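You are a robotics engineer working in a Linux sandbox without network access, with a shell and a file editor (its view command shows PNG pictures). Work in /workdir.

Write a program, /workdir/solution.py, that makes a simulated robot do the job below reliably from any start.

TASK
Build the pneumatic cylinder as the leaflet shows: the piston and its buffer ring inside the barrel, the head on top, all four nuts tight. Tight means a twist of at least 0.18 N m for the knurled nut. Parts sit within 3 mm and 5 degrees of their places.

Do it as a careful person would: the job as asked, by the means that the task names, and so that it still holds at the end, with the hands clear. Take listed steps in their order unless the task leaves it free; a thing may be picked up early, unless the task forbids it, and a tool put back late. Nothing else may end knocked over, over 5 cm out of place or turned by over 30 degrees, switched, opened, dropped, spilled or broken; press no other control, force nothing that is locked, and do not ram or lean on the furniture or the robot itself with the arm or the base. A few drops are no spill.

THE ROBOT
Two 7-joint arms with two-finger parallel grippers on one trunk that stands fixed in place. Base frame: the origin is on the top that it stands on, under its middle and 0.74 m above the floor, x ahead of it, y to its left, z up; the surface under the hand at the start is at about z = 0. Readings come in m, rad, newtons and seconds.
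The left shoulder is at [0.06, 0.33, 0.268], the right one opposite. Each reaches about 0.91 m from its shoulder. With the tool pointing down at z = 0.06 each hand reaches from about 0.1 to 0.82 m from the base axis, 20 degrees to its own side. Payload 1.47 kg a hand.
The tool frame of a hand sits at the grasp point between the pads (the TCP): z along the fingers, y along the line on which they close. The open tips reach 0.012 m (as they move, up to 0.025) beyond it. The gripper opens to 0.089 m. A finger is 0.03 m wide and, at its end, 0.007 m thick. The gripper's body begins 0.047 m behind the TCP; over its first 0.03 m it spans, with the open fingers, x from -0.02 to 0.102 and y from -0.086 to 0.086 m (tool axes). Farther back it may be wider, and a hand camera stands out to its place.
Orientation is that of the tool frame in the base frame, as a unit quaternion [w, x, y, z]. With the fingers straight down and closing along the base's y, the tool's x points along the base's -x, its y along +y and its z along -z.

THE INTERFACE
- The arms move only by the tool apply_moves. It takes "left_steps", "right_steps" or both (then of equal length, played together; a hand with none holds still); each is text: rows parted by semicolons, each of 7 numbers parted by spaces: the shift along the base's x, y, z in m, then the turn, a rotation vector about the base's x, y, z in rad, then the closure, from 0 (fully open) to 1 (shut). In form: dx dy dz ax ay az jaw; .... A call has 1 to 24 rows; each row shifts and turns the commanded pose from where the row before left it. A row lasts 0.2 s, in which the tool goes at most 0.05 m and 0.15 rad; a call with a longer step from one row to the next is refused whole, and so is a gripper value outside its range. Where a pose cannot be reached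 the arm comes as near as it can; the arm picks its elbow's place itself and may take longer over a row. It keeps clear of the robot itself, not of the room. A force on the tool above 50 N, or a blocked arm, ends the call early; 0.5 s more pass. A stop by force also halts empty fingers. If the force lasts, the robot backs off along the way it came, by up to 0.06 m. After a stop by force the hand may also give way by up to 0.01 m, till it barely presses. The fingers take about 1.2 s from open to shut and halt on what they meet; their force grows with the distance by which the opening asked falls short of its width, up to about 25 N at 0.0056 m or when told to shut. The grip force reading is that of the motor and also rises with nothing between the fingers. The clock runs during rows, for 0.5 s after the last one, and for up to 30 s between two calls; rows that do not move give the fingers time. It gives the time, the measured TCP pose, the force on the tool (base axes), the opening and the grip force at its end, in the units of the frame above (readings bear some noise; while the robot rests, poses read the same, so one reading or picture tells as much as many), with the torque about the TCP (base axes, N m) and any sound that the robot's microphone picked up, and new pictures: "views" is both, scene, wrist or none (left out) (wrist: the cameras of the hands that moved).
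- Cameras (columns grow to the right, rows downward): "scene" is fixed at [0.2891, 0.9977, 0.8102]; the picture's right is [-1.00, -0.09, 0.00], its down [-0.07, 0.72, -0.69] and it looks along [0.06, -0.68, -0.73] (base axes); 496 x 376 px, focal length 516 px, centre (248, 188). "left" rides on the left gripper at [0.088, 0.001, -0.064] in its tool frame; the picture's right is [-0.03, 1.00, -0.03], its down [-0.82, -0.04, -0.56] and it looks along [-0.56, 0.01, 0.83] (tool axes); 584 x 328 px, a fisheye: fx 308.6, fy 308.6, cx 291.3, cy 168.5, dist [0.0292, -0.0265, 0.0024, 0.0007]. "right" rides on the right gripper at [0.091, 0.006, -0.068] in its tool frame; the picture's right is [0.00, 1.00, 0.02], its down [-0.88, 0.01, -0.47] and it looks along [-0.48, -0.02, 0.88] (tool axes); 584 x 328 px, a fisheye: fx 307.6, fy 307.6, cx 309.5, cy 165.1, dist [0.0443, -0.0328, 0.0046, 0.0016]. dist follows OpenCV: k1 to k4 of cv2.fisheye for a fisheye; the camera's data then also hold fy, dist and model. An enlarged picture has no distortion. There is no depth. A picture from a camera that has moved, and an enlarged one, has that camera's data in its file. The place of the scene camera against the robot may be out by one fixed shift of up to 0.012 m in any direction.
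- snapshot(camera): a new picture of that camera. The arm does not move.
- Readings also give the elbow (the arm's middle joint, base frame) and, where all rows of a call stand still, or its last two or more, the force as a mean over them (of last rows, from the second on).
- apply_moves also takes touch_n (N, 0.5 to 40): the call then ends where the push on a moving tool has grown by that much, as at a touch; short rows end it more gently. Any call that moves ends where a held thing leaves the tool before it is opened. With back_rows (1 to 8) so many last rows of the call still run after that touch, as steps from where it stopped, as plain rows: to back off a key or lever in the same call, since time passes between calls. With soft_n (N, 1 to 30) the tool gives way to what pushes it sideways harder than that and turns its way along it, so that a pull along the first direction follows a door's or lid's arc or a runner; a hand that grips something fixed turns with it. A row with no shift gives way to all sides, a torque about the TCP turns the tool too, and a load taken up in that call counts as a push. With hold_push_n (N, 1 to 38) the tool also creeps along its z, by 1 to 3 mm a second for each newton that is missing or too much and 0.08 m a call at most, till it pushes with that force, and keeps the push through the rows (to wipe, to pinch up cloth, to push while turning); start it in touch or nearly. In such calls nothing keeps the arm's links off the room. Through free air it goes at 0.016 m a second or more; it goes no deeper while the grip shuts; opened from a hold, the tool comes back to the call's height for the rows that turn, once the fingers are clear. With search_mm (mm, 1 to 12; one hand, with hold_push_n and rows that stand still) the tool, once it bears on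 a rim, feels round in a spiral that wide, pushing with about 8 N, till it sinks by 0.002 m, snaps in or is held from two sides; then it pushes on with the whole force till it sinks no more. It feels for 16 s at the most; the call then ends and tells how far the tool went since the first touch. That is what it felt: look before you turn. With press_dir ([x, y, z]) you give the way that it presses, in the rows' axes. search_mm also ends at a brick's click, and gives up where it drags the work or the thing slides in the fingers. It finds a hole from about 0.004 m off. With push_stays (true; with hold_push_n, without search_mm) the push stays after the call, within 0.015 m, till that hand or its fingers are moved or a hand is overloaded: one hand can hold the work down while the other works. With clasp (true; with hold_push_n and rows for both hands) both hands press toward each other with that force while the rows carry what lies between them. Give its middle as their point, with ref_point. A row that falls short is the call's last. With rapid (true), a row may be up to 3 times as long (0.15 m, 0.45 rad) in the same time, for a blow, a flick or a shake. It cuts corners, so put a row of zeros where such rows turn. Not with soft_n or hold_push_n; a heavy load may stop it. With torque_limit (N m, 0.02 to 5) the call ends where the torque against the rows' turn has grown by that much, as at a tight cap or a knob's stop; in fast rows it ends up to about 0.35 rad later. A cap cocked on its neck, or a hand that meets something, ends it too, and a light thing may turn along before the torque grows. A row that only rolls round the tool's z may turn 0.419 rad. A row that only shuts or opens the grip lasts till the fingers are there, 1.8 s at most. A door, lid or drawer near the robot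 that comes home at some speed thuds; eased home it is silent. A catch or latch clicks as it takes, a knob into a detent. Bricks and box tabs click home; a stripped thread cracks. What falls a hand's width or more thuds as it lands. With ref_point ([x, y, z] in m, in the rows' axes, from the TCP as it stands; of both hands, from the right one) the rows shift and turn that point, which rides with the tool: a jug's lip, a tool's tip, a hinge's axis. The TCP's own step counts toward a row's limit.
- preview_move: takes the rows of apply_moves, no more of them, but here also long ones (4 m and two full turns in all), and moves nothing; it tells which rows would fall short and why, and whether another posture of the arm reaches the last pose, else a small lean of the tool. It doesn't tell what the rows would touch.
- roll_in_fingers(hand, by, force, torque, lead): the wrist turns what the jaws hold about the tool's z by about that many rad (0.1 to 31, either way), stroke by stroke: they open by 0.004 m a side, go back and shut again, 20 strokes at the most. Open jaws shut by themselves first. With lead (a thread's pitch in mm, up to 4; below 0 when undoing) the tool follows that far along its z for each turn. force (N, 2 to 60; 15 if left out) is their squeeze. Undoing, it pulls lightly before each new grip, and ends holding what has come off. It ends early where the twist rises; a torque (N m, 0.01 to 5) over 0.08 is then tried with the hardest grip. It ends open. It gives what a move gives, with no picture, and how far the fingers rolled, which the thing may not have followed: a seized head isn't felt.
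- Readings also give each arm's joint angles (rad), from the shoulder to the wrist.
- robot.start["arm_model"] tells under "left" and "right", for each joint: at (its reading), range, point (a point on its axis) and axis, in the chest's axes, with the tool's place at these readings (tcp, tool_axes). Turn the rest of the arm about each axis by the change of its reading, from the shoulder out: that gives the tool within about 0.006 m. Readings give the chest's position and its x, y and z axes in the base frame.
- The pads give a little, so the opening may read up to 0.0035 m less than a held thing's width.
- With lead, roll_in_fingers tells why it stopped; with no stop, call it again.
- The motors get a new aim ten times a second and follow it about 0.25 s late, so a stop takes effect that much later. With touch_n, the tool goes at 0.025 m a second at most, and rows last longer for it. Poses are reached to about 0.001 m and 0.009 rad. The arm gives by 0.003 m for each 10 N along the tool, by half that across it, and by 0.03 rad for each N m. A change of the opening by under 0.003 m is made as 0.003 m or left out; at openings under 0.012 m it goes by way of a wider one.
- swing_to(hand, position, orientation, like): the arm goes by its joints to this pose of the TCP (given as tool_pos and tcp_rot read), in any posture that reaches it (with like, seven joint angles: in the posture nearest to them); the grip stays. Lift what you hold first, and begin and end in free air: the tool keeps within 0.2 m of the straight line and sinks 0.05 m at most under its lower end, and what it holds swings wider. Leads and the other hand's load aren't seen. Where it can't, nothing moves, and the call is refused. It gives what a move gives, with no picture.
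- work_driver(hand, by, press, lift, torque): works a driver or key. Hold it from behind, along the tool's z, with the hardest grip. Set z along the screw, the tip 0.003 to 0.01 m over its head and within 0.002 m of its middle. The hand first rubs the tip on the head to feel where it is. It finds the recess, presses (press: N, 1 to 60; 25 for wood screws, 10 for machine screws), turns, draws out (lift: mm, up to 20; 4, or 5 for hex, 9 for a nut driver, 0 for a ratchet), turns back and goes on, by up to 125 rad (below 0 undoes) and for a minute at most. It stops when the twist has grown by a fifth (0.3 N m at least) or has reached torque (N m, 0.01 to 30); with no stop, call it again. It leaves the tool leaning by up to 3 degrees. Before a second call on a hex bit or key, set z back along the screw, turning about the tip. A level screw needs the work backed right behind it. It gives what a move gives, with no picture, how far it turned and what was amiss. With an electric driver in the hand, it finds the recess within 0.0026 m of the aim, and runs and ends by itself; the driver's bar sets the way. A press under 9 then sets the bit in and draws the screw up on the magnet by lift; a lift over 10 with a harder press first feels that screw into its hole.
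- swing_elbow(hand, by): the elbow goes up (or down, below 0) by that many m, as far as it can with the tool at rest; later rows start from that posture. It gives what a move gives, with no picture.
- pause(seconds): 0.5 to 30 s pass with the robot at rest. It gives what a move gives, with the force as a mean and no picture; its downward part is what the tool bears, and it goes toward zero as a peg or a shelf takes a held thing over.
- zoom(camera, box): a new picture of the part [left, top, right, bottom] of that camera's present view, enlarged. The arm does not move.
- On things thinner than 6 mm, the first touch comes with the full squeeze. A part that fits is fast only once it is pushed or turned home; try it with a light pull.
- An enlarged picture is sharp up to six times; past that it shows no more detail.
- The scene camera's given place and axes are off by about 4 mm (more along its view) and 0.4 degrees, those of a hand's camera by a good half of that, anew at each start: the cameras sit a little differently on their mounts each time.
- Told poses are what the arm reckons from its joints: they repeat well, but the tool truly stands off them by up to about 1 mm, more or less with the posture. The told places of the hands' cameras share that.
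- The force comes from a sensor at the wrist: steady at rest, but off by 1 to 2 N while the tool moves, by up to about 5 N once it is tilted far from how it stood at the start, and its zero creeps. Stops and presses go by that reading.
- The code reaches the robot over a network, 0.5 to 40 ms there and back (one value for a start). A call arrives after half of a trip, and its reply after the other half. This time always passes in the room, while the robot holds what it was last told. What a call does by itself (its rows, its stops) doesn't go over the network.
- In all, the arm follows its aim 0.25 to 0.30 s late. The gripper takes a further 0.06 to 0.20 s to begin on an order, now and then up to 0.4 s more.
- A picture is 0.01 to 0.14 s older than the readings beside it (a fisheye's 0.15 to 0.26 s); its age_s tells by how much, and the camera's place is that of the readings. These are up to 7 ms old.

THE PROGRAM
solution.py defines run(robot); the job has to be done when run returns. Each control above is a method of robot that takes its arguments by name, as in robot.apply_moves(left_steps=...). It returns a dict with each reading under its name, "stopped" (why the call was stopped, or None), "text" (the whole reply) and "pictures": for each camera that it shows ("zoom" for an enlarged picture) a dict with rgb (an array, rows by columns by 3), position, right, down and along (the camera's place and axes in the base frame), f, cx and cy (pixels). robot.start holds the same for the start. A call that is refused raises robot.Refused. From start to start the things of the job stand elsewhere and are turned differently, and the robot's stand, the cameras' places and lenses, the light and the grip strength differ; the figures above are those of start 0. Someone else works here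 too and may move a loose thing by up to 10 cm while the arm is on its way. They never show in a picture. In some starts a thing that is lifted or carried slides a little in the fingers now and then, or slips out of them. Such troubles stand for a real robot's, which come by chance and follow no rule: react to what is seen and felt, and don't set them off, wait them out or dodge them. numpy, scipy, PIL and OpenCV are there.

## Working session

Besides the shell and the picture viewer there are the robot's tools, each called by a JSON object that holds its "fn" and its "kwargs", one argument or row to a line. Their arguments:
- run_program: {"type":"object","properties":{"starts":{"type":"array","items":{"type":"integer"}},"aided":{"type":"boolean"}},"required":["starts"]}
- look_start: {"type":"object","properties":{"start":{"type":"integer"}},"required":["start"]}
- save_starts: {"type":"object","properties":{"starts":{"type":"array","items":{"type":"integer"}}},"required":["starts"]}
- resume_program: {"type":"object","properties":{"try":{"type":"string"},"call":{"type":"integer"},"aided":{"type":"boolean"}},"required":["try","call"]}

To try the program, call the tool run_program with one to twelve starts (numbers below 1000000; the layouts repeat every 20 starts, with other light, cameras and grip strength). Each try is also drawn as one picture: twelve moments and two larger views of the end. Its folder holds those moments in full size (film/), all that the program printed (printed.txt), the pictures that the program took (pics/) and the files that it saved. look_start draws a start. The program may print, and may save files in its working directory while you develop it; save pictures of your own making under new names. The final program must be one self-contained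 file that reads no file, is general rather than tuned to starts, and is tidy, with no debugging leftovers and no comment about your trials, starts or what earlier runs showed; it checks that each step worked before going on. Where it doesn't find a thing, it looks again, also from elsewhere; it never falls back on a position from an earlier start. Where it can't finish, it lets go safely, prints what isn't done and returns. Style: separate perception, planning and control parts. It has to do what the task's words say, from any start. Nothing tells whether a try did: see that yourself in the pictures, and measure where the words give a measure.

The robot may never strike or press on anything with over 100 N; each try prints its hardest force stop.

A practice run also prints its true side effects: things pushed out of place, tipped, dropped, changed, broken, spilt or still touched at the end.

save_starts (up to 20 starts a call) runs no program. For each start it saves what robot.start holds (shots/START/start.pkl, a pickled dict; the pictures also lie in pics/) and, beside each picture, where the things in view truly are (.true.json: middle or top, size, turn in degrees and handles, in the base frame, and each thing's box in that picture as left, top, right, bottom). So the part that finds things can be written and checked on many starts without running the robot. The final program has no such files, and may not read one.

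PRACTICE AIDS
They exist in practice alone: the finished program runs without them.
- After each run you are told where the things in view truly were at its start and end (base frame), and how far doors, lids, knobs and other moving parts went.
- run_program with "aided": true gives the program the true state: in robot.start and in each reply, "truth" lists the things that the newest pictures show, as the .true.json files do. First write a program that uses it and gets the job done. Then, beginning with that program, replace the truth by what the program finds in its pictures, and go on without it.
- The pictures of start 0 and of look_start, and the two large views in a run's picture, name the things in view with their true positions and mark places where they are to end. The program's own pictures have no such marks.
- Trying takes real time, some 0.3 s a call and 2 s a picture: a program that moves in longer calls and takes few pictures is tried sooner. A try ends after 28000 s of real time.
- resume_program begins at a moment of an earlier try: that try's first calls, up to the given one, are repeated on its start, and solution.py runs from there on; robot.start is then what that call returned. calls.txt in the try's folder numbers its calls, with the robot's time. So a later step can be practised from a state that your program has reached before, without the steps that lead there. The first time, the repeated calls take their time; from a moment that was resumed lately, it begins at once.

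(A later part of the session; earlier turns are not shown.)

View /tmp/sc0.png

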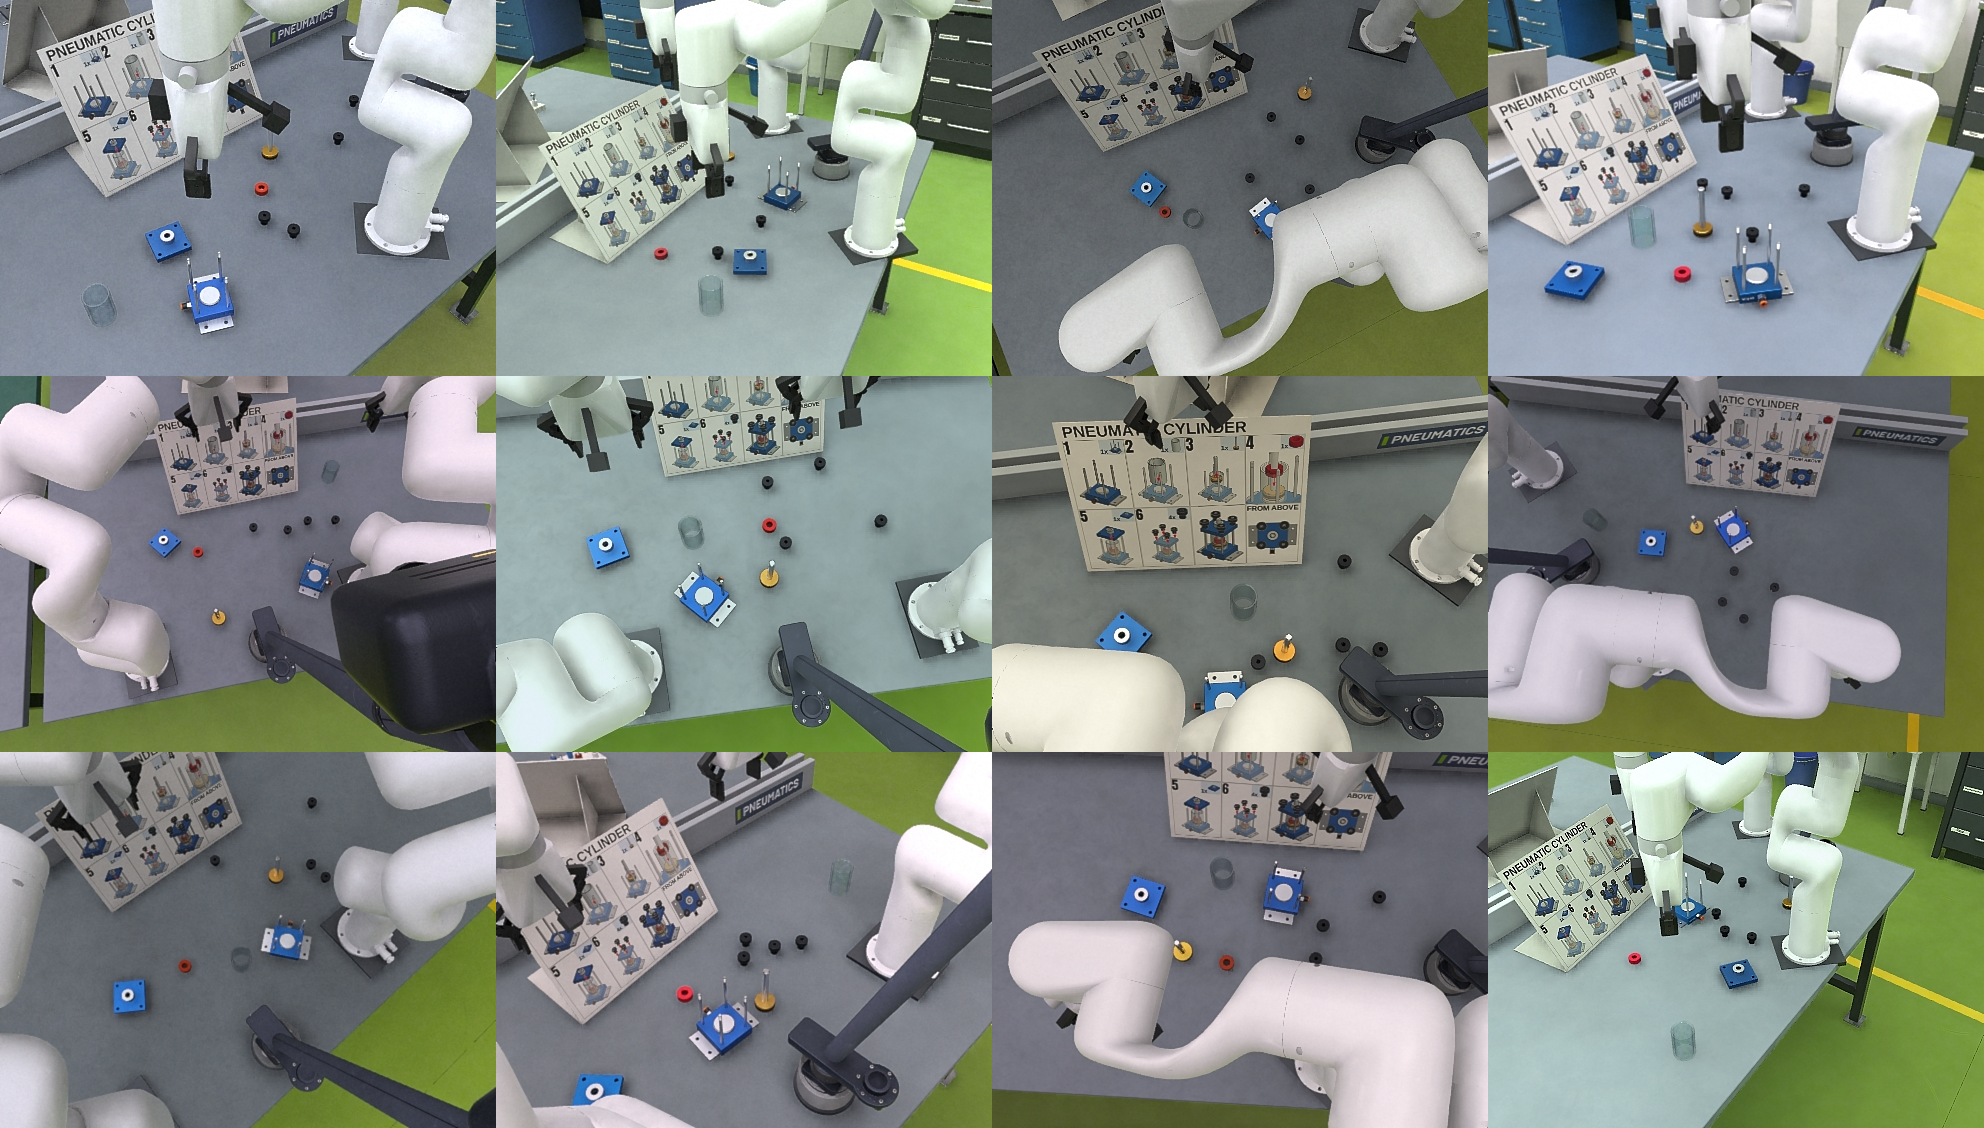

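View /tmp/sc1.png

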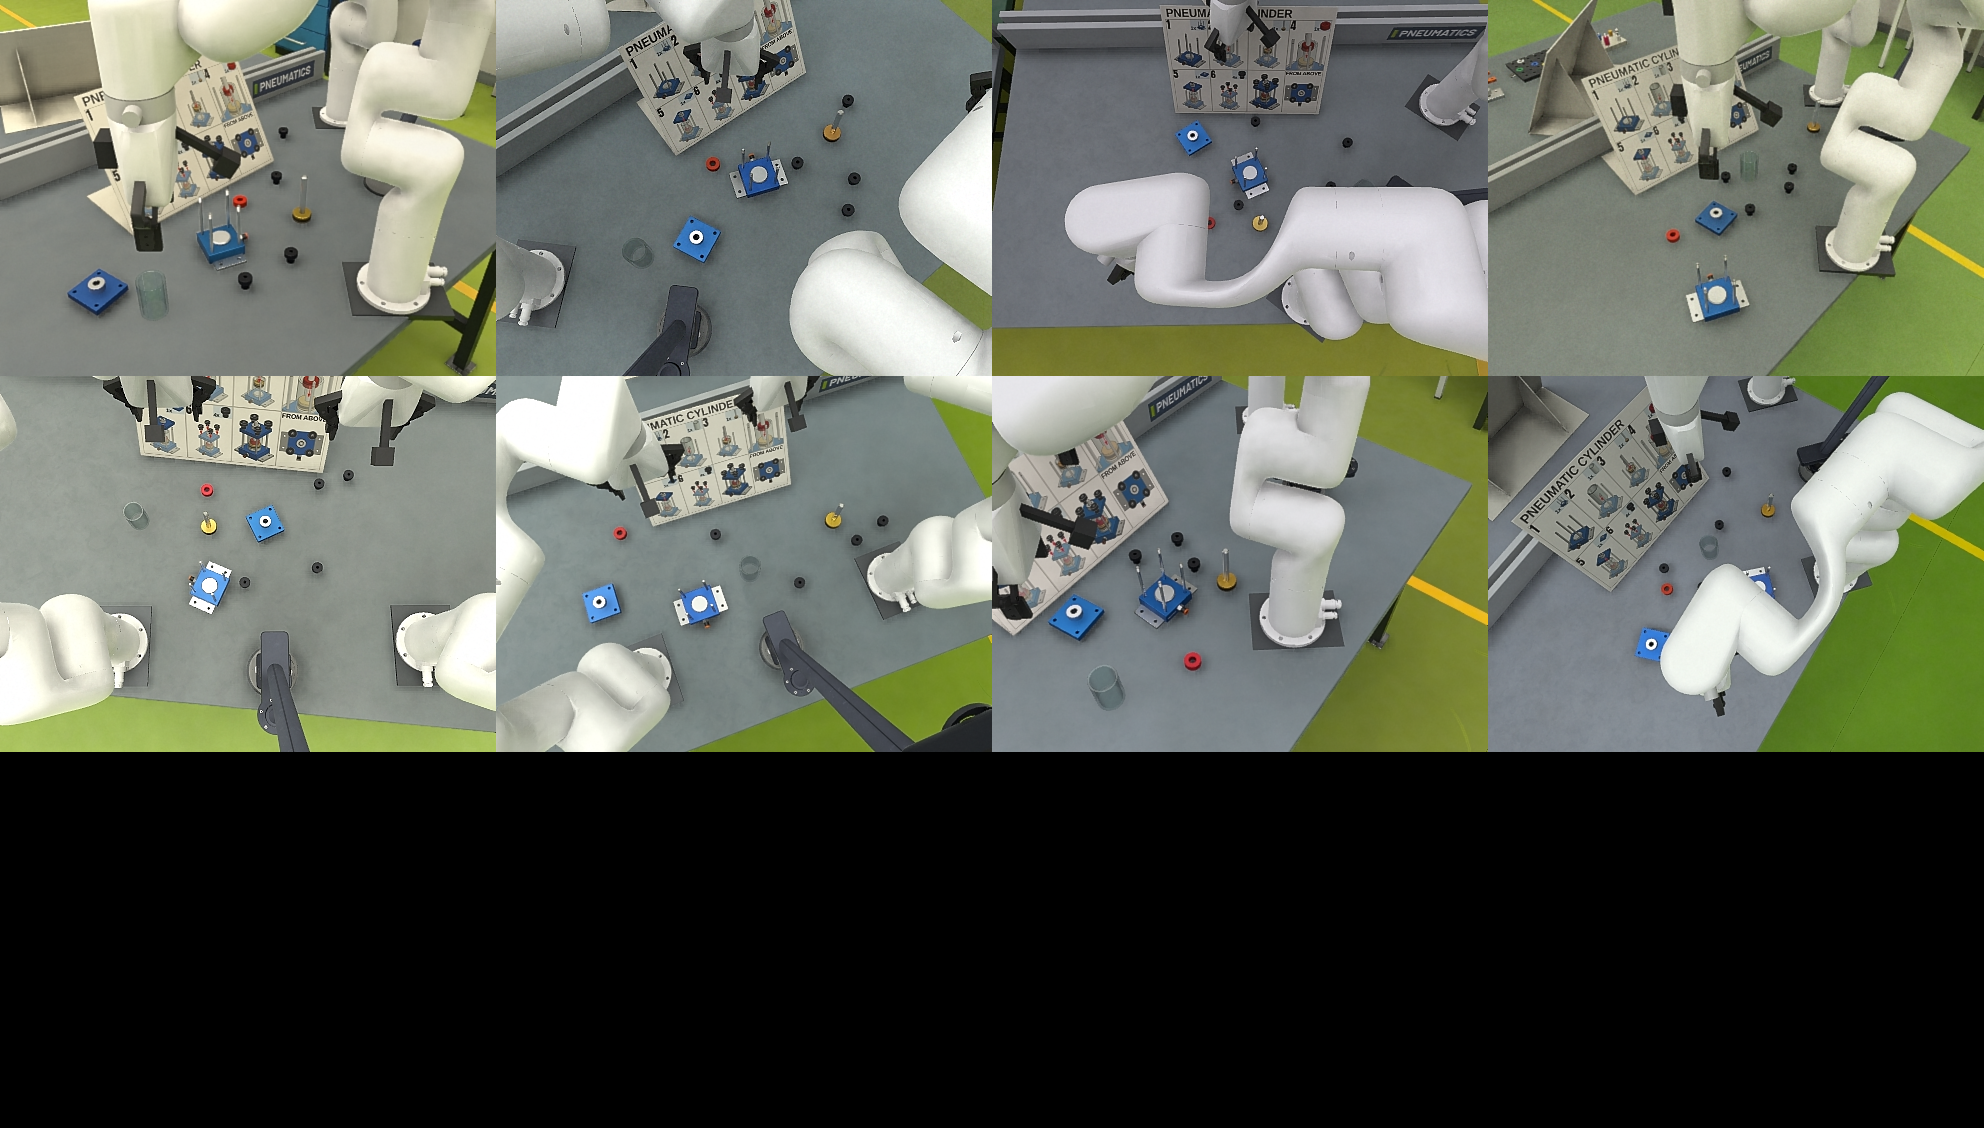

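```bash
cd /workdir && cat > /tmp/tr.py <<'E'
import json,pickle
for s in range(20):
    seen={}
    for c in ['scene','left','right']:
        d=json.load(open(f'shots/{s}/pics/000_{c}.true.json'))
        for t in d['things']:
            k=(t['name'],tuple(t['centre']))
            seen.setdefault(k,[t,''])[1]+=c[0]
    st=pickle.load(open(f'shots/{s}/start.pkl','rb'))
    print('START',s,st['left_tool_pos'],st['right_tool_pos'],st['pictures']['scene']['position'],st['pictures']['scene']['along'])
    for k,(t,c) in seen.items():
        print('   ',t['name'].replace('cylinder ',''),t['centre'],t['size'],t['yaw'],t['tilt'],t['foot_top_z'],c)
E
python3 /tmp/tr.py
```

```text
START 0 [0.395, 0.5046, 0.3214] [0.3885, 0.05, 0.3239] [0.2891 0.9977 0.8102] [ 0.0618 -0.6845 -0.7264]
    base [0.409, 0.527, 0.052] [0.11, 0.086, 0.105] 110.0 0 [0.0, 0.105] slr
    barrel [0.58, 0.563, 0.033] [0.045, 0.045, 0.066] -157.0 0 [0.0, 0.066] slr
    piston [0.32, 0.137, 0.049] [0.037, 0.037, 0.098] -151.0 0 [0.0, 0.098] slr
    buffer ring [0.331, 0.249, 0.006] [0.028, 0.028, 0.013] 23.0 0 [0.0, 0.013] slr
    head [0.498, 0.405, 0.015] [0.068, 0.068, 0.029] -58.0 0 [0.0, 0.029] slr
    knurled nut [0.32, 0.334, 0.012] [0.025, 0.025, 0.024] -43.0 0 [0.0, 0.023] slr
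    knurled nut [0.262, 0.362, 0.012] [0.025, 0.025, 0.024] 73.0 0 [0.0, 0.023] slr
    knurled nut [0.167, 0.083, 0.012] [0.025, 0.025, 0.024] -68.0 0 [0.0, 0.023] slr
    knurled nut [0.125, -0.062, 0.012] [0.025, 0.025, 0.024] -69.0 0 [0.0, 0.023] slr
    leaflet [0.562, 0.077, 0.137] [0.434, 0.199, 0.274] -136.0 0 [0.0, 0.274] slr
START 1 [0.4719, 0.4075, 0.3055] [0.4615, -0.0378, 0.3458] [0.6503 1.1588 0.7759] [-0.2626 -0.8022 -0.5362]
    base [0.185, 0.092, 0.055] [0.119, 0.093, 0.114] -54.0 0 [-0.002, 0.112] slr
    barrel [0.478, 0.419, 0.034] [0.049, 0.049, 0.072] -155.0 0 [-0.002, 0.07] slr
    piston [0.265, -0.166, 0.051] [0.039, 0.039, 0.106] 65.0 0 [-0.002, 0.105] slr
    buffer ring [0.545, 0.225, 0.005] [0.031, 0.031, 0.014] -96.0 0 [-0.002, 0.013] slr
    head [0.361, 0.32, 0.014] [0.074, 0.074, 0.032] 161.0 0 [-0.002, 0.03] slr
    knurled nut [0.332, -0.095, 0.011] [0.027, 0.027, 0.026] -128.0 0 [-0.002, 0.024] slr
    knurled nut [0.287, 0.188, 0.011] [0.027, 0.027, 0.026] -39.0 0 [-0.002, 0.024] slr
    knurled nut [0.422, 0.272, 0.011] [0.027, 0.027, 0.026] -21.0 0 [-0.002, 0.024] slr
    knurled nut [0.305, -0.019, 0.011] [0.027, 0.027, 0.026] -163.0 0 [-0.002, 0.024] slr
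    leaflet [0.569, 0.01, 0.129] [0.415, 0.19, 0.262] -139.0 0 [-0.002, 0.26] slr
START 2 [0.3944, 0.505, 0.3449] [0.46, 0.0504, 0.2704] [0.28   0.3929 1.0237] [ 0.0473 -0.162  -0.9857]
    base [0.227, 0.292, 0.048] [0.116, 0.09, 0.111] 145.0 0 [-0.008, 0.103] slr
    barrel [0.417, 0.339, 0.027] [0.048, 0.048, 0.07] 25.0 0 [-0.008, 0.062] slr
    piston [0.226, -0.089, 0.044] [0.038, 0.038, 0.104] 52.0 0 [-0.008, 0.096] slr
    buffer ring [0.5, 0.342, -0.001] [0.03, 0.03, 0.014] -134.0 0 [-0.008, 0.006] slr
    head [0.564, 0.294, 0.008] [0.072, 0.072, 0.031] 70.0 0 [-0.008, 0.023] slr
    knurled nut [0.205, 0.05, 0.005] [0.026, 0.026, 0.025] 157.0 0 [-0.008, 0.017] slr
    knurled nut [0.307, 0.191, 0.005] [0.026, 0.026, 0.025] -154.0 0 [-0.008, 0.017] slr
    knurled nut [0.145, 0.176, 0.005] [0.026, 0.026, 0.025] 149.0 0 [-0.008, 0.017] slr
    knurled nut [0.298, 0.009, 0.005] [0.026, 0.026, 0.025] -99.0 0 [-0.008, 0.017] slr
    leaflet [0.613, 0.014, 0.13] [0.437, 0.2, 0.276] -140.0 0 [-0.008, 0.268] slr
START 3 [0.4073, 0.4198, 0.3136] [0.3893, 0.0395, 0.2809] [0.5638 1.0204 0.5978] [-0.2466 -0.8177 -0.5202]
    base [0.344, 0.413, 0.054] [0.118, 0.092, 0.113] 174.0 0 [-0.003, 0.11] slr
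    barrel [0.512, 0.22, 0.033] [0.049, 0.049, 0.071] 54.0 0 [-0.003, 0.068] slr
    piston [0.395, 0.225, 0.05] [0.039, 0.039, 0.106] -29.0 0 [-0.003, 0.103] slr
    buffer ring [0.46, 0.343, 0.004] [0.03, 0.03, 0.014] 40.0 0 [-0.003, 0.011] slr
    head [0.642, 0.307, 0.013] [0.073, 0.073, 0.031] 58.0 0 [-0.003, 0.029] slr
    knurled nut [0.145, 0.154, 0.01] [0.026, 0.026, 0.025] -41.0 0 [-0.003, 0.023] slr
    knurled nut [0.308, 0.277, 0.01] [0.026, 0.026, 0.025] 117.0 0 [-0.003, 0.023] slr
    knurled nut [0.356, 0.064, 0.01] [0.026, 0.026, 0.025] -66.0 0 [-0.003, 0.023] slr
    knurled nut [0.312, 0.113, 0.01] [0.026, 0.026, 0.025] -18.0 0 [-0.003, 0.023] slr
    leaflet [0.555, -0.006, 0.124] [0.403, 0.185, 0.254] -141.0 0 [-0.003, 0.251] slr
START 4 [0.4628, -0.0078, 0.3288] [0.357, -0.4002, 0.3431] [-0.1216  0.0936  0.987 ] [ 0.3482 -0.1087 -0.9311]
    base [0.134, -0.197, 0.046] [0.115, 0.09, 0.111] -38.0 0 [-0.009, 0.101] slr
    barrel [0.458, -0.365, 0.025] [0.048, 0.048, 0.07] -141.0 0 [-0.009, 0.06] slr
    piston [0.106, 0.112, 0.042] [0.038, 0.038, 0.103] 29.0 0 [-0.009, 0.094] slr
    buffer ring [0.321, 0.118, -0.002] [0.03, 0.03, 0.014] -71.0 0 [-0.009, 0.005] slr
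    head [0.382, 0.208, 0.006] [0.072, 0.072, 0.031] -58.0 0 [-0.009, 0.021] slr
    knurled nut [0.347, -0.067, 0.003] [0.026, 0.026, 0.025] 152.0 0 [-0.009, 0.015] slr
    knurled nut [0.296, -0.321, 0.003] [0.026, 0.026, 0.025] 5.0 0 [-0.009, 0.015] slr
    knurled nut [0.308, -0.166, 0.003] [0.026, 0.026, 0.025] -123.0 0 [-0.009, 0.015] slr
    knurled nut [0.319, -0.236, 0.003] [0.026, 0.026, 0.025] 50.0 0 [-0.009, 0.015] slr
    leaflet [0.544, -0.058, 0.117] [0.4, 0.183, 0.252] -94.0 0 [-0.009, 0.243] slr
START 5 [0.3841, 0.2588, 0.3232] [0.3783, -0.1006, 0.3368] [-0.087   0.1262  0.9615] [ 0.3351 -0.0667 -0.9398]
    base [0.19, 0.15, 0.052] [0.124, 0.097, 0.119] 41.0 0 [-0.007, 0.112] slr
    barrel [0.329, 0.16, 0.03] [0.051, 0.051, 0.075] -110.0 0 [-0.007, 0.067] slr
    piston [0.202, 0.01, 0.048] [0.041, 0.041, 0.111] -5.0 0 [-0.007, 0.104] slr
    buffer ring [0.327, -0.018, 0.0] [0.032, 0.032, 0.015] 180.0 0 [-0.007, 0.008] slr
    head [0.342, 0.352, 0.009] [0.077, 0.077, 0.033] -168.0 0 [-0.007, 0.026] slr
    knurled nut [0.273, -0.043, 0.006] [0.028, 0.028, 0.027] -146.0 0 [-0.007, 0.019] slr
    knurled nut [0.284, -0.269, 0.006] [0.028, 0.028, 0.027] -95.0 0 [-0.007, 0.019] slr
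    knurled nut [0.459, -0.17, 0.006] [0.028, 0.028, 0.027] 159.0 0 [-0.007, 0.019] slr
    knurled nut [0.432, -0.035, 0.006] [0.028, 0.028, 0.027] -61.0 0 [-0.007, 0.019] slr
    leaflet [0.591, 0.004, 0.117] [0.393, 0.18, 0.248] -90.0 0 [-0.007, 0.241] slr
START 6 [0.4341, 0.471, 0.2579] [0.4895, -0.0377, 0.3468] [0.076  0.2761 0.9884] [ 0.2663 -0.2941 -0.9179]
    base [0.192, 0.199, 0.054] [0.125, 0.098, 0.12] 135.0 0 [-0.006, 0.114] slr
    barrel [0.287, 0.03, 0.032] [0.052, 0.052, 0.076] -177.0 0 [-0.006, 0.07] slr
    piston [0.17, 0.043, 0.05] [0.042, 0.042, 0.112] 109.0 0 [-0.006, 0.106] slr
    buffer ring [0.365, 0.35, 0.001] [0.032, 0.032, 0.015] 66.0 0 [-0.006, 0.009] slr
    head [0.417, 0.232, 0.011] [0.078, 0.078, 0.033] 95.0 0 [-0.006, 0.027] slr
    knurled nut [0.035, -0.08, 0.007] [0.028, 0.028, 0.027] -30.0 0 [-0.006, 0.021] slr
    knurled nut [0.198, -0.18, 0.007] [0.028, 0.028, 0.027] 87.0 0 [-0.006, 0.021] slr
    knurled nut [0.192, 0.095, 0.007] [0.028, 0.028, 0.027] 100.0 0 [-0.006, 0.021] slr
    knurled nut [0.093, -0.039, 0.007] [0.028, 0.028, 0.027] 57.0 0 [-0.006, 0.021] slr
    leaflet [0.491, -0.042, 0.134] [0.442, 0.203, 0.279] -136.0 0 [-0.006, 0.273] slr
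START 7 [0.4628, 0.0041, 0.3492] [0.3778, -0.5181, 0.3213] [ 0.2604 -0.4107  1.0262] [ 0.1137  0.1616 -0.9803]
    base [0.432, -0.165, 0.055] [0.119, 0.093, 0.114] 88.0 0 [-0.002, 0.112] slr
    barrel [0.112, 0.084, 0.034] [0.049, 0.049, 0.072] 33.0 0 [-0.002, 0.07] slr
    piston [0.342, -0.095, 0.052] [0.039, 0.039, 0.106] 123.0 0 [-0.002, 0.105] slr
    buffer ring [0.141, -0.205, 0.006] [0.031, 0.031, 0.014] 151.0 0 [-0.002, 0.013] slr
    head [0.21, -0.059, 0.014] [0.074, 0.074, 0.032] 140.0 0 [-0.002, 0.03] slr
    knurled nut [0.301, -0.39, 0.011] [0.027, 0.027, 0.026] 168.0 0 [-0.002, 0.024] slr
    knurled nut [0.279, -0.318, 0.011] [0.027, 0.027, 0.026] -29.0 0 [-0.002, 0.024] slr
    knurled nut [0.422, -0.368, 0.011] [0.027, 0.027, 0.026] -79.0 0 [-0.002, 0.024] slr
    knurled nut [0.356, -0.265, 0.011] [0.027, 0.027, 0.026] -40.0 0 [-0.002, 0.024] slr
    leaflet [0.599, -0.021, 0.122] [0.391, 0.179, 0.247] -42.0 0 [-0.002, 0.246] slr
START 8 [0.4627, -0.0012, 0.3372] [0.3944, -0.4125, 0.315] [-0.012   0.0966  0.9942] [ 0.2297 -0.196  -0.9533]
    base [0.163, -0.179, 0.047] [0.111, 0.087, 0.107] 38.0 0 [-0.007, 0.1] slr
    barrel [0.19, -0.061, 0.027] [0.046, 0.046, 0.067] 13.0 0 [-0.007, 0.06] slr
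    piston [0.304, -0.267, 0.043] [0.037, 0.037, 0.1] 177.0 0 [-0.007, 0.093] slr
    buffer ring [0.268, 0.044, 0.0] [0.029, 0.029, 0.013] 104.0 0 [-0.007, 0.007] slr
    head [0.292, 0.182, 0.008] [0.069, 0.069, 0.03] 146.0 0 [-0.007, 0.023] slr
    knurled nut [0.269, -0.351, 0.005] [0.025, 0.025, 0.024] 175.0 0 [-0.007, 0.017] slr
    knurled nut [0.22, -0.354, 0.005] [0.025, 0.025, 0.024] -63.0 0 [-0.007, 0.017] slr
    knurled nut [0.43, -0.177, 0.005] [0.025, 0.025, 0.024] -53.0 0 [-0.007, 0.017] slr
    knurled nut [0.397, -0.473, 0.005] [0.025, 0.025, 0.024] 157.0 0 [-0.007, 0.017] slr
    leaflet [0.571, -0.106, 0.119] [0.397, 0.182, 0.251] -92.0 0 [-0.007, 0.244] slr
START 9 [0.4192, 0.1965, 0.2512] [0.409, -0.2171, 0.3206] [-0.1728  0.3911  0.8408] [ 0.4506 -0.4887 -0.7471]
    base [0.214, 0.039, 0.05] [0.121, 0.095, 0.116] 84.0 0 [-0.009, 0.108] slr
    barrel [0.275, -0.426, 0.028] [0.05, 0.05, 0.073] -6.0 0 [-0.009, 0.065] slr
    piston [0.188, -0.056, 0.046] [0.04, 0.04, 0.109] -153.0 0 [-0.009, 0.1] slr
    buffer ring [0.318, 0.036, -0.001] [0.031, 0.031, 0.015] -157.0 0 [-0.009, 0.006] slr
    head [0.271, 0.284, 0.008] [0.075, 0.075, 0.032] 40.0 0 [-0.009, 0.024] slr
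    knurled nut [0.322, -0.147, 0.004] [0.027, 0.027, 0.026] 167.0 0 [-0.009, 0.017] slr
    knurled nut [0.228, -0.222, 0.004] [0.027, 0.027, 0.026] 141.0 0 [-0.009, 0.017] slr
    knurled nut [0.262, -0.173, 0.004] [0.027, 0.027, 0.026] 4.0 0 [-0.009, 0.017] slr
    knurled nut [0.289, -0.106, 0.004] [0.027, 0.027, 0.026] -2.0 0 [-0.009, 0.017] slr
    leaflet [0.513, 0.023, 0.115] [0.391, 0.179, 0.247] -87.0 0 [-0.009, 0.238] slr
START 10 [0.4047, 0.4968, 0.2815] [0.3902, 0.0325, 0.2863] [0.2171 0.4128 0.9995] [ 0.1405 -0.1384 -0.9804]
    base [0.363, 0.129, 0.055] [0.125, 0.097, 0.12] -56.0 0 [-0.005, 0.114] slr
    barrel [0.493, 0.201, 0.032] [0.052, 0.052, 0.075] 34.0 0 [-0.005, 0.07] slr
    piston [0.434, 0.38, 0.051] [0.041, 0.041, 0.112] 91.0 0 [-0.005, 0.106] slr
    buffer ring [0.351, 0.33, 0.002] [0.032, 0.032, 0.015] -146.0 0 [-0.005, 0.01] slr
    head [0.585, 0.358, 0.011] [0.077, 0.077, 0.033] 117.0 0 [-0.005, 0.028] slr
    knurled nut [0.217, -0.008, 0.008] [0.028, 0.028, 0.027] 178.0 0 [-0.005, 0.022] slr
    knurled nut [0.136, 0.243, 0.008] [0.028, 0.028, 0.027] -78.0 0 [-0.005, 0.022] slr
    knurled nut [0.26, 0.126, 0.008] [0.028, 0.028, 0.027] 55.0 0 [-0.005, 0.022] slr
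    knurled nut [0.221, 0.19, 0.008] [0.028, 0.028, 0.027] -176.0 0 [-0.005, 0.022] slr
    leaflet [0.548, -0.005, 0.134] [0.44, 0.202, 0.278] -139.0 0 [-0.005, 0.272] slr
START 11 [0.4098, 0.5105, 0.3009] [0.4551, 0.0841, 0.277] [0.4139 1.2885 0.9104] [-0.12   -0.7484 -0.6524]
    base [0.343, 0.133, 0.055] [0.119, 0.093, 0.114] -140.0 0 [-0.002, 0.113] slr
    barrel [0.404, 0.606, 0.034] [0.049, 0.049, 0.072] -165.0 0 [-0.002, 0.07] slr
    piston [0.057, 0.138, 0.052] [0.04, 0.04, 0.107] -36.0 0 [-0.002, 0.105] slr
    buffer ring [0.504, 0.299, 0.006] [0.031, 0.031, 0.014] -139.0 0 [-0.002, 0.013] slr
    head [0.252, 0.401, 0.014] [0.074, 0.074, 0.032] -170.0 0 [-0.002, 0.03] slr
    knurled nut [0.195, 0.277, 0.011] [0.027, 0.027, 0.026] -145.0 0 [-0.002, 0.024] slr
    knurled nut [0.273, 0.158, 0.011] [0.027, 0.027, 0.026] 66.0 0 [-0.002, 0.024] slr
    knurled nut [0.174, 0.016, 0.011] [0.027, 0.027, 0.026] -164.0 0 [-0.002, 0.024] slr
    knurled nut [0.261, 0.238, 0.011] [0.027, 0.027, 0.026] 34.0 0 [-0.002, 0.024] slr
    leaflet [0.623, 0.105, 0.124] [0.398, 0.182, 0.251] -127.0 0 [-0.002, 0.25] slr
START 12 [0.4315, 0.4735, 0.2686] [0.4614, 0.0332, 0.3154] [0.3036 0.9871 0.6757] [ 0.015  -0.8172 -0.5762]
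    base [0.363, 0.22, 0.054] [0.118, 0.092, 0.113] -66.0 0 [-0.003, 0.11] slr
    barrel [0.475, 0.385, 0.033] [0.049, 0.049, 0.071] 67.0 0 [-0.003, 0.068] slr
    piston [0.207, 0.129, 0.05] [0.039, 0.039, 0.106] -48.0 0 [-0.003, 0.103] slr
    buffer ring [0.338, 0.082, 0.004] [0.03, 0.03, 0.014] -44.0 0 [-0.003, 0.011] slr
    head [0.578, 0.353, 0.013] [0.073, 0.073, 0.031] -124.0 0 [-0.003, 0.029] slr
    knurled nut [0.322, 0.329, 0.01] [0.026, 0.026, 0.025] -138.0 0 [-0.003, 0.023] slr
    knurled nut [0.237, 0.261, 0.01] [0.026, 0.026, 0.025] -168.0 0 [-0.003, 0.023] slr
    knurled nut [0.232, -0.216, 0.01] [0.026, 0.026, 0.025] -105.0 0 [-0.003, 0.023] slr
    knurled nut [0.256, -0.001, 0.01] [0.026, 0.026, 0.025] 108.0 0 [-0.003, 0.023] slr
    leaflet [0.469, -0.016, 0.125] [0.406, 0.186, 0.256] -135.0 0 [-0.003, 0.254] slr
START 13 [0.4608, -0.0416, 0.2225] [0.367, -0.4784, 0.3525] [-0.0127 -0.1179  0.9395] [ 0.3447  0.0441 -0.9377]
    base [0.357, -0.109, 0.055] [0.123, 0.096, 0.118] 114.0 0 [-0.004, 0.115] slr
    barrel [0.136, 0.117, 0.033] [0.051, 0.051, 0.074] 56.0 0 [-0.004, 0.071] slr
    piston [0.482, -0.274, 0.052] [0.041, 0.041, 0.111] -145.0 0 [-0.004, 0.107] slr
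    buffer ring [0.368, -0.004, 0.004] [0.032, 0.032, 0.015] 134.0 0 [-0.004, 0.011] slr
    head [0.187, 0.004, 0.013] [0.077, 0.077, 0.033] 70.0 0 [-0.004, 0.029] slr
    knurled nut [0.291, -0.317, 0.01] [0.028, 0.028, 0.027] 130.0 0 [-0.004, 0.023] slr
    knurled nut [0.39, -0.197, 0.01] [0.028, 0.028, 0.027] 129.0 0 [-0.004, 0.023] slr
    knurled nut [0.57, -0.306, 0.01] [0.028, 0.028, 0.027] -23.0 0 [-0.004, 0.023] slr
    knurled nut [0.367, -0.328, 0.01] [0.028, 0.028, 0.027] -175.0 0 [-0.004, 0.023] slr
    leaflet [0.58, 0.004, 0.12] [0.392, 0.18, 0.248] -47.0 0 [-0.004, 0.244] slr
START 14 [0.3744, 0.4364, 0.3057] [0.541, 0.0001, 0.253] [0.2162 0.3998 0.9718] [ 0.1486 -0.1939 -0.9697]
    base [0.369, 0.172, 0.057] [0.118, 0.092, 0.114] 151.0 0 [0.0, 0.113] slr
    barrel [0.106, 0.032, 0.035] [0.049, 0.049, 0.071] 67.0 0 [0.0, 0.071] slr
    piston [0.264, 0.253, 0.053] [0.039, 0.039, 0.106] 167.0 0 [0.0, 0.106] slr
    buffer ring [0.369, 0.332, 0.007] [0.031, 0.031, 0.014] -59.0 0 [0.0, 0.014] slr
    head [0.55, 0.176, 0.016] [0.073, 0.073, 0.032] -19.0 0 [0.0, 0.031] slr
    knurled nut [0.337, 0.25, 0.012] [0.027, 0.027, 0.026] 39.0 0 [0.0, 0.025] slr
    knurled nut [0.175, 0.063, 0.012] [0.027, 0.027, 0.026] 168.0 0 [0.0, 0.025] slr
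    knurled nut [0.208, -0.066, 0.012] [0.027, 0.027, 0.026] -56.0 0 [0.0, 0.025] slr
    knurled nut [0.443, 0.037, 0.012] [0.027, 0.027, 0.026] -95.0 0 [0.0, 0.025] slr
    leaflet [0.535, -0.047, 0.127] [0.402, 0.184, 0.254] -143.0 0 [0.0, 0.254] slr
START 15 [0.3722, 0.4016, 0.3478] [0.4624, 0.023, 0.3372] [0.2961 0.8858 0.7782] [ 0.0469 -0.6851 -0.7269]
    base [0.371, 0.474, 0.052] [0.125, 0.097, 0.12] 22.0 0 [-0.008, 0.112] slr
    barrel [0.318, 0.091, 0.03] [0.052, 0.052, 0.075] 158.0 0 [-0.008, 0.067] slr
    piston [0.12, -0.136, 0.048] [0.042, 0.042, 0.112] -21.0 0 [-0.008, 0.104] slr
    buffer ring [0.493, 0.322, -0.001] [0.032, 0.032, 0.015] 125.0 0 [-0.008, 0.007] slr
    head [0.393, 0.26, 0.009] [0.078, 0.078, 0.033] -121.0 0 [-0.008, 0.025] slr
    knurled nut [0.195, 0.07, 0.005] [0.028, 0.028, 0.027] -142.0 0 [-0.008, 0.019] slr
    knurled nut [0.381, 0.117, 0.005] [0.028, 0.028, 0.027] -66.0 0 [-0.008, 0.019] slr
    knurled nut [0.308, 0.232, 0.005] [0.028, 0.028, 0.027] 132.0 0 [-0.008, 0.019] slr
    knurled nut [0.206, 0.145, 0.005] [0.028, 0.028, 0.027] 163.0 0 [-0.008, 0.019] slr
    leaflet [0.529, -0.038, 0.134] [0.449, 0.206, 0.283] -136.0 0 [-0.008, 0.275] slr
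START 16 [0.424, 0.1858, 0.3106] [0.3691, -0.1305, 0.3437] [-0.0056  0.0532  0.9829] [ 2.423e-01 -9.000e-04 -9.702e-01]
    base [0.186, 0.143, 0.046] [0.108, 0.084, 0.103] 156.0 0 [-0.005, 0.098] slr
    barrel [0.34, 0.302, 0.027] [0.045, 0.045, 0.065] 73.0 0 [-0.005, 0.059] slr
    piston [0.323, 0.141, 0.043] [0.036, 0.036, 0.096] 112.0 0 [-0.005, 0.091] slr
    buffer ring [0.414, 0.147, 0.001] [0.028, 0.028, 0.013] 38.0 0 [-0.005, 0.008] slr
    head [0.329, 0.012, 0.009] [0.067, 0.067, 0.029] -155.0 0 [-0.005, 0.023] slr
    knurled nut [0.19, 0.058, 0.006] [0.024, 0.024, 0.023] 155.0 0 [-0.005, 0.018] slr
    knurled nut [0.446, -0.185, 0.006] [0.024, 0.024, 0.023] -130.0 0 [-0.005, 0.018] slr
    knurled nut [0.425, -0.116, 0.006] [0.024, 0.024, 0.023] 43.0 0 [-0.005, 0.018] slr
    knurled nut [0.223, -0.103, 0.006] [0.024, 0.024, 0.023] 14.0 0 [-0.005, 0.018] slr
    leaflet [0.582, 0.079, 0.133] [0.439, 0.201, 0.277] -96.0 0 [-0.005, 0.272] slr
START 17 [0.3603, 0.1527, 0.3351] [0.4405, -0.1421, 0.2926] [-0.0239  0.1067  1.0365] [ 0.2377 -0.0903 -0.9671]
    base [0.16, 0.15, 0.055] [0.125, 0.098, 0.12] -92.0 0 [-0.005, 0.115] slr
    barrel [0.206, 0.002, 0.033] [0.052, 0.052, 0.076] 127.0 0 [-0.005, 0.071] slr
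    piston [0.255, -0.254, 0.051] [0.042, 0.042, 0.112] 163.0 0 [-0.005, 0.107] slr
    buffer ring [0.427, 0.282, 0.003] [0.032, 0.032, 0.015] 44.0 0 [-0.005, 0.01] slr
    head [0.265, 0.378, 0.012] [0.078, 0.078, 0.033] -91.0 0 [-0.005, 0.028] slr
    knurled nut [0.328, 0.05, 0.009] [0.028, 0.028, 0.027] 95.0 0 [-0.005, 0.022] slr
    knurled nut [0.18, -0.285, 0.009] [0.028, 0.028, 0.027] 98.0 0 [-0.005, 0.022] slr
    knurled nut [0.203, -0.371, 0.009] [0.028, 0.028, 0.027] -167.0 0 [-0.005, 0.022] slr
    knurled nut [0.131, -0.102, 0.009] [0.028, 0.028, 0.027] -31.0 0 [-0.005, 0.022] slr
    leaflet [0.494, -0.003, 0.118] [0.389, 0.178, 0.246] -93.0 0 [-0.005, 0.241] slr
START 18 [0.4386, 0.4558, 0.3138] [0.4541, 0.0904, 0.2537] [0.1848 0.8615 0.8303] [-0.0308 -0.6282 -0.7774]
    base [0.298, 0.281, 0.057] [0.119, 0.093, 0.114] -130.0 0 [0.0, 0.114] slr
    barrel [0.392, 0.474, 0.036] [0.049, 0.049, 0.072] 159.0 0 [0.0, 0.072] slr
    piston [0.184, 0.239, 0.053] [0.04, 0.04, 0.107] -4.0 0 [0.0, 0.107] slr
    buffer ring [0.251, 0.415, 0.007] [0.031, 0.031, 0.014] 83.0 0 [0.0, 0.014] slr
    head [0.474, 0.311, 0.016] [0.074, 0.074, 0.032] -32.0 0 [0.0, 0.032] slr
    knurled nut [0.373, 0.169, 0.013] [0.027, 0.027, 0.026] -100.0 0 [0.0, 0.025] slr
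    knurled nut [0.046, 0.215, 0.013] [0.027, 0.027, 0.026] -82.0 0 [0.0, 0.025] slr
    knurled nut [0.287, 0.123, 0.013] [0.027, 0.027, 0.026] 138.0 0 [0.0, 0.025] slr
    knurled nut [0.25, 0.197, 0.013] [0.027, 0.027, 0.026] -117.0 0 [0.0, 0.025] slr
    leaflet [0.53, 0.105, 0.141] [0.446, 0.205, 0.282] -128.0 0 [0.0, 0.282] slr
START 19 [0.4493, 0.4792, 0.3194] [0.3857, 0.0686, 0.3366] [0.4073 0.5019 0.9986] [-0.079  -0.2689 -0.9599]
    base [0.297, 0.315, 0.055] [0.123, 0.096, 0.118] 86.0 0 [-0.004, 0.113] slr
    barrel [0.388, 0.168, 0.033] [0.051, 0.051, 0.074] -119.0 0 [-0.004, 0.07] slr
    piston [0.188, 0.094, 0.051] [0.041, 0.041, 0.11] -123.0 0 [-0.004, 0.106] slr
    buffer ring [0.534, 0.245, 0.003] [0.032, 0.032, 0.015] 23.0 0 [-0.004, 0.011] slr
    head [0.605, 0.384, 0.012] [0.076, 0.076, 0.033] 62.0 0 [-0.004, 0.029] slr
    knurled nut [0.437, 0.269, 0.009] [0.027, 0.027, 0.026] -9.0 0 [-0.004, 0.022] slr
    knurled nut [0.273, -0.061, 0.009] [0.027, 0.027, 0.026] 76.0 0 [-0.004, 0.022] slr
    knurled nut [0.527, 0.186, 0.009] [0.027, 0.027, 0.026] 176.0 0 [-0.004, 0.022] slr
    knurled nut [0.342, 0.102, 0.009] [0.027, 0.027, 0.026] -59.0 0 [-0.004, 0.022] slr
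    leaflet [0.571, -0.01, 0.138] [0.451, 0.207, 0.285] -143.0 0 [-0.004, 0.281] slr
```

```bash
cd /workdir && cat > solution.py <<'E'
import numpy as np, pickle
def run(robot):
    print(dir(robot))
    r=robot.zoom(camera="scene", box=[55,35,330,200])
    print(r['text']); print({k:(v if k!='rgb' else v.shape) for k,v in r['pictures']['zoom'].items()})
    r=robot.zoom(camera="scene", box=[60,55,200,135])
    r=robot.zoom(camera="scene", box=[190,50,330,130])
    r=robot.zoom(camera="scene", box=[70,125,205,200])
    r=robot.zoom(camera="scene", box=[190,120,325,200])
    r=robot.zoom(camera="left", box=[100,0,300,150])
    print(r['text']); print({k:(v if k!='rgb' else v.shape) for k,v in r['pictures']['zoom'].items()})
    print(r.keys())
    print(r.get('truth'))
    r=robot.zoom(camera="left", box=[100,0,200,100])
    print(r['text']); print({k:(v if k!='rgb' else v.shape) for k,v in r['pictures']['zoom'].items()})
    r=robot.zoom(camera="left", box=[0,0,584,328])
    print(r['text']); print({k:(v if k!='rgb' else v.shape) for k,v in r['pictures']['zoom'].items()})
    r=robot.snapshot(camera="left")
    print(r['text'],r.keys())
    r=robot.preview_move(left_steps="-0.2 -0.3 -0.1 0 0 0 0; 0 0 0 0 0 3 0; 0 -1 0 0 0 0 0")
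    print(r)
    r=robot.apply_moves(left_steps="0 0 0.02 0 0 0 0")
    print(r)
E
```

```text
(no output)
```

{"fn": "run_program", "kwargs": {
  "starts": [6],
  "aided": true
}}

```text
start 6: the program ran to its end; ended at 1 s after 11 calls; force stops 0; side effects: none; picture: runs/002_start6/film.png
truly, at the start (base frame, m): cylinder base middle [0.192, 0.199, 0.054], turned 135.0 degrees; cylinder barrel middle [0.287, 0.03, 0.032], turned -177.0 degrees; piston middle [0.17, 0.043, 0.05], turned 109.0 degrees; buffer ring middle [0.365, 0.35, 0.001], turned 66.0 degrees; cylinder head middle [0.417, 0.232, 0.011], turned 95.0 degrees; knurled nut middle [0.035, -0.08, 0.007], turned -30.0 degrees; knurled nut middle [0.198, -0.18, 0.007], turned 87.0 degrees; knurled nut middle [0.192, 0.095, 0.007], turned 100.0 degrees; knurled nut middle [0.093, -0.039, 0.007], turned 57.0 degrees; cylinder leaflet middle [0.491, -0.042, 0.134], turned -136.0 degrees
truly, at the end (base frame, m): cylinder base middle [0.192, 0.199, 0.054], turned 135.0 degrees; cylinder barrel middle [0.287, 0.03, 0.032], turned -177.0 degrees; piston middle [0.17, 0.043, 0.05], turned 109.0 degrees; buffer ring middle [0.365, 0.35, 0.001], turned 66.0 degrees; cylinder head middle [0.417, 0.232, 0.011], turned 95.0 degrees; knurled nut middle [0.035, -0.08, 0.007], turned -30.0 degrees; knurled nut middle [0.198, -0.18, 0.007], turned 87.0 degrees; knurled nut middle [0.192, 0.095, 0.007], turned 100.0 degrees; knurled nut middle [0.093, -0.039, 0.007], turned 57.0 degrees; cylinder leaflet middle [0.491, -0.042, 0.134], turned -136.0 degrees
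 0.5491]\nleft joints allow a turn about the tool's z of: [5.76, -1.222]\nchest position: [-0.0001, -0.0, 0.2681]\nchest axes: [[1.0, 0.0, 0.0], [0.0, 1.0, 0.0], [0.0, 0.0, 1.0]]", 't': 0.9, 'left_tool_pos': [0.4335, 0.4707, 0.278], 'left_tcp_rot': [0.0, 0.0, 1.0, 0.0], 'left_contact_force': [0.1, -0.1, 0.0], 'left_torque': [0.01, 0.02, 0.0], 'left_finger_gap': 0.0888, 'left_finger_force': 0.1, 'left_joint angles': [-1.18, -0.361, 0.714, 2.162, 0.244, 1.267, 2.567], 'left_elbow': [0.0671, 0.2559, 0.5559], 'right_tool_pos': [0.4895, -0.0377, 0.3468], 'right_tcp_rot': [0.0, -0.001, 1.0, 0.0], 'right_contact_force': [0.0, -0.2, 0.0], 'right_torque': [0.03, 0.01, 0.0], 'right_finger_gap': 0.0888, 'right_finger_force': 0.0, 'right_joint angles': [0.126, 0.169, 0.531, 1.52, -0.086, 1.477, -2.485], 'right_elbow': [0.1501, -0.2921, 0.5491], "left joints allow a turn about the tool's z of": [5.76, -1.222], 'chest position': [-0.0001, -0.0, 0.2681], 'chest axes': [[1.0, 0.0, 0.0], [0.0, 1.0, 0.0], [0.0, 0.0, 1.0]], 'truth': [{'name': 'cylinder base', 'centre': [0.192, 0.199, 0.054], 'size': [0.125, 0.098, 0.12], 'yaw': 135.0, 'tilt': 0, 'foot_top_z': [-0.006, 0.114]}, {'name': 'cylinder barrel', 'centre': [0.287, 0.03, 0.032], 'size': [0.052, 0.052, 0.076], 'yaw': -177.0, 'tilt': 0, 'foot_top_z': [-0.006, 0.07]}, {'name': 'piston', 'centre': [0.17, 0.043, 0.05], 'size': [0.042, 0.042, 0.112], 'yaw': 109.0, 'tilt': 0, 'foot_top_z': [-0.006, 0.106]}, {'name': 'buffer ring', 'centre': [0.365, 0.35, 0.001], 'size': [0.032, 0.032, 0.015], 'yaw': 66.0, 'tilt': 0, 'foot_top_z': [-0.006, 0.009]}, {'name': 'cylinder head', 'centre': [0.417, 0.232, 0.011], 'size': [0.078, 0.078, 0.033], 'yaw': 95.0, 'tilt': 0, 'foot_top_z': [-0.006, 0.027]}, {'name': 'knurled nut', 'centre': [0.035, -0.08,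 0.007], 'size': [0.028, 0.028, 0.027], 'yaw': -30.0, 'tilt': 0, 'foot_top_z': [-0.006, 0.021]}, {'name': 'knurled nut', 'centre': [0.198, -0.18, 0.007], 'size': [0.028, 0.028, 0.027], 'yaw': 87.0, 'tilt': 0, 'foot_top_z': [-0.006, 0.021]}, {'name': 'knurled nut', 'centre': [0.192, 0.095, 0.007], 'size': [0.028, 0.028, 0.027], 'yaw': 100.0, 'tilt': 0, 'foot_top_z': [-0.006, 0.021]}, {'name': 'knurled nut', 'centre': [0.093, -0.039, 0.007], 'size': [0.028, 0.028, 0.027], 'yaw': 57.0, 'tilt': 0, 'foot_top_z': [-0.006, 0.021]}, {'name': 'cylinder leaflet', 'centre': [0.491, -0.042, 0.134], 'size': [0.442, 0.203, 0.279], 'yaw': -136.0, 'tilt': 0, 'foot_top_z': [-0.006, 0.273]}], 'pictures': {}}
```

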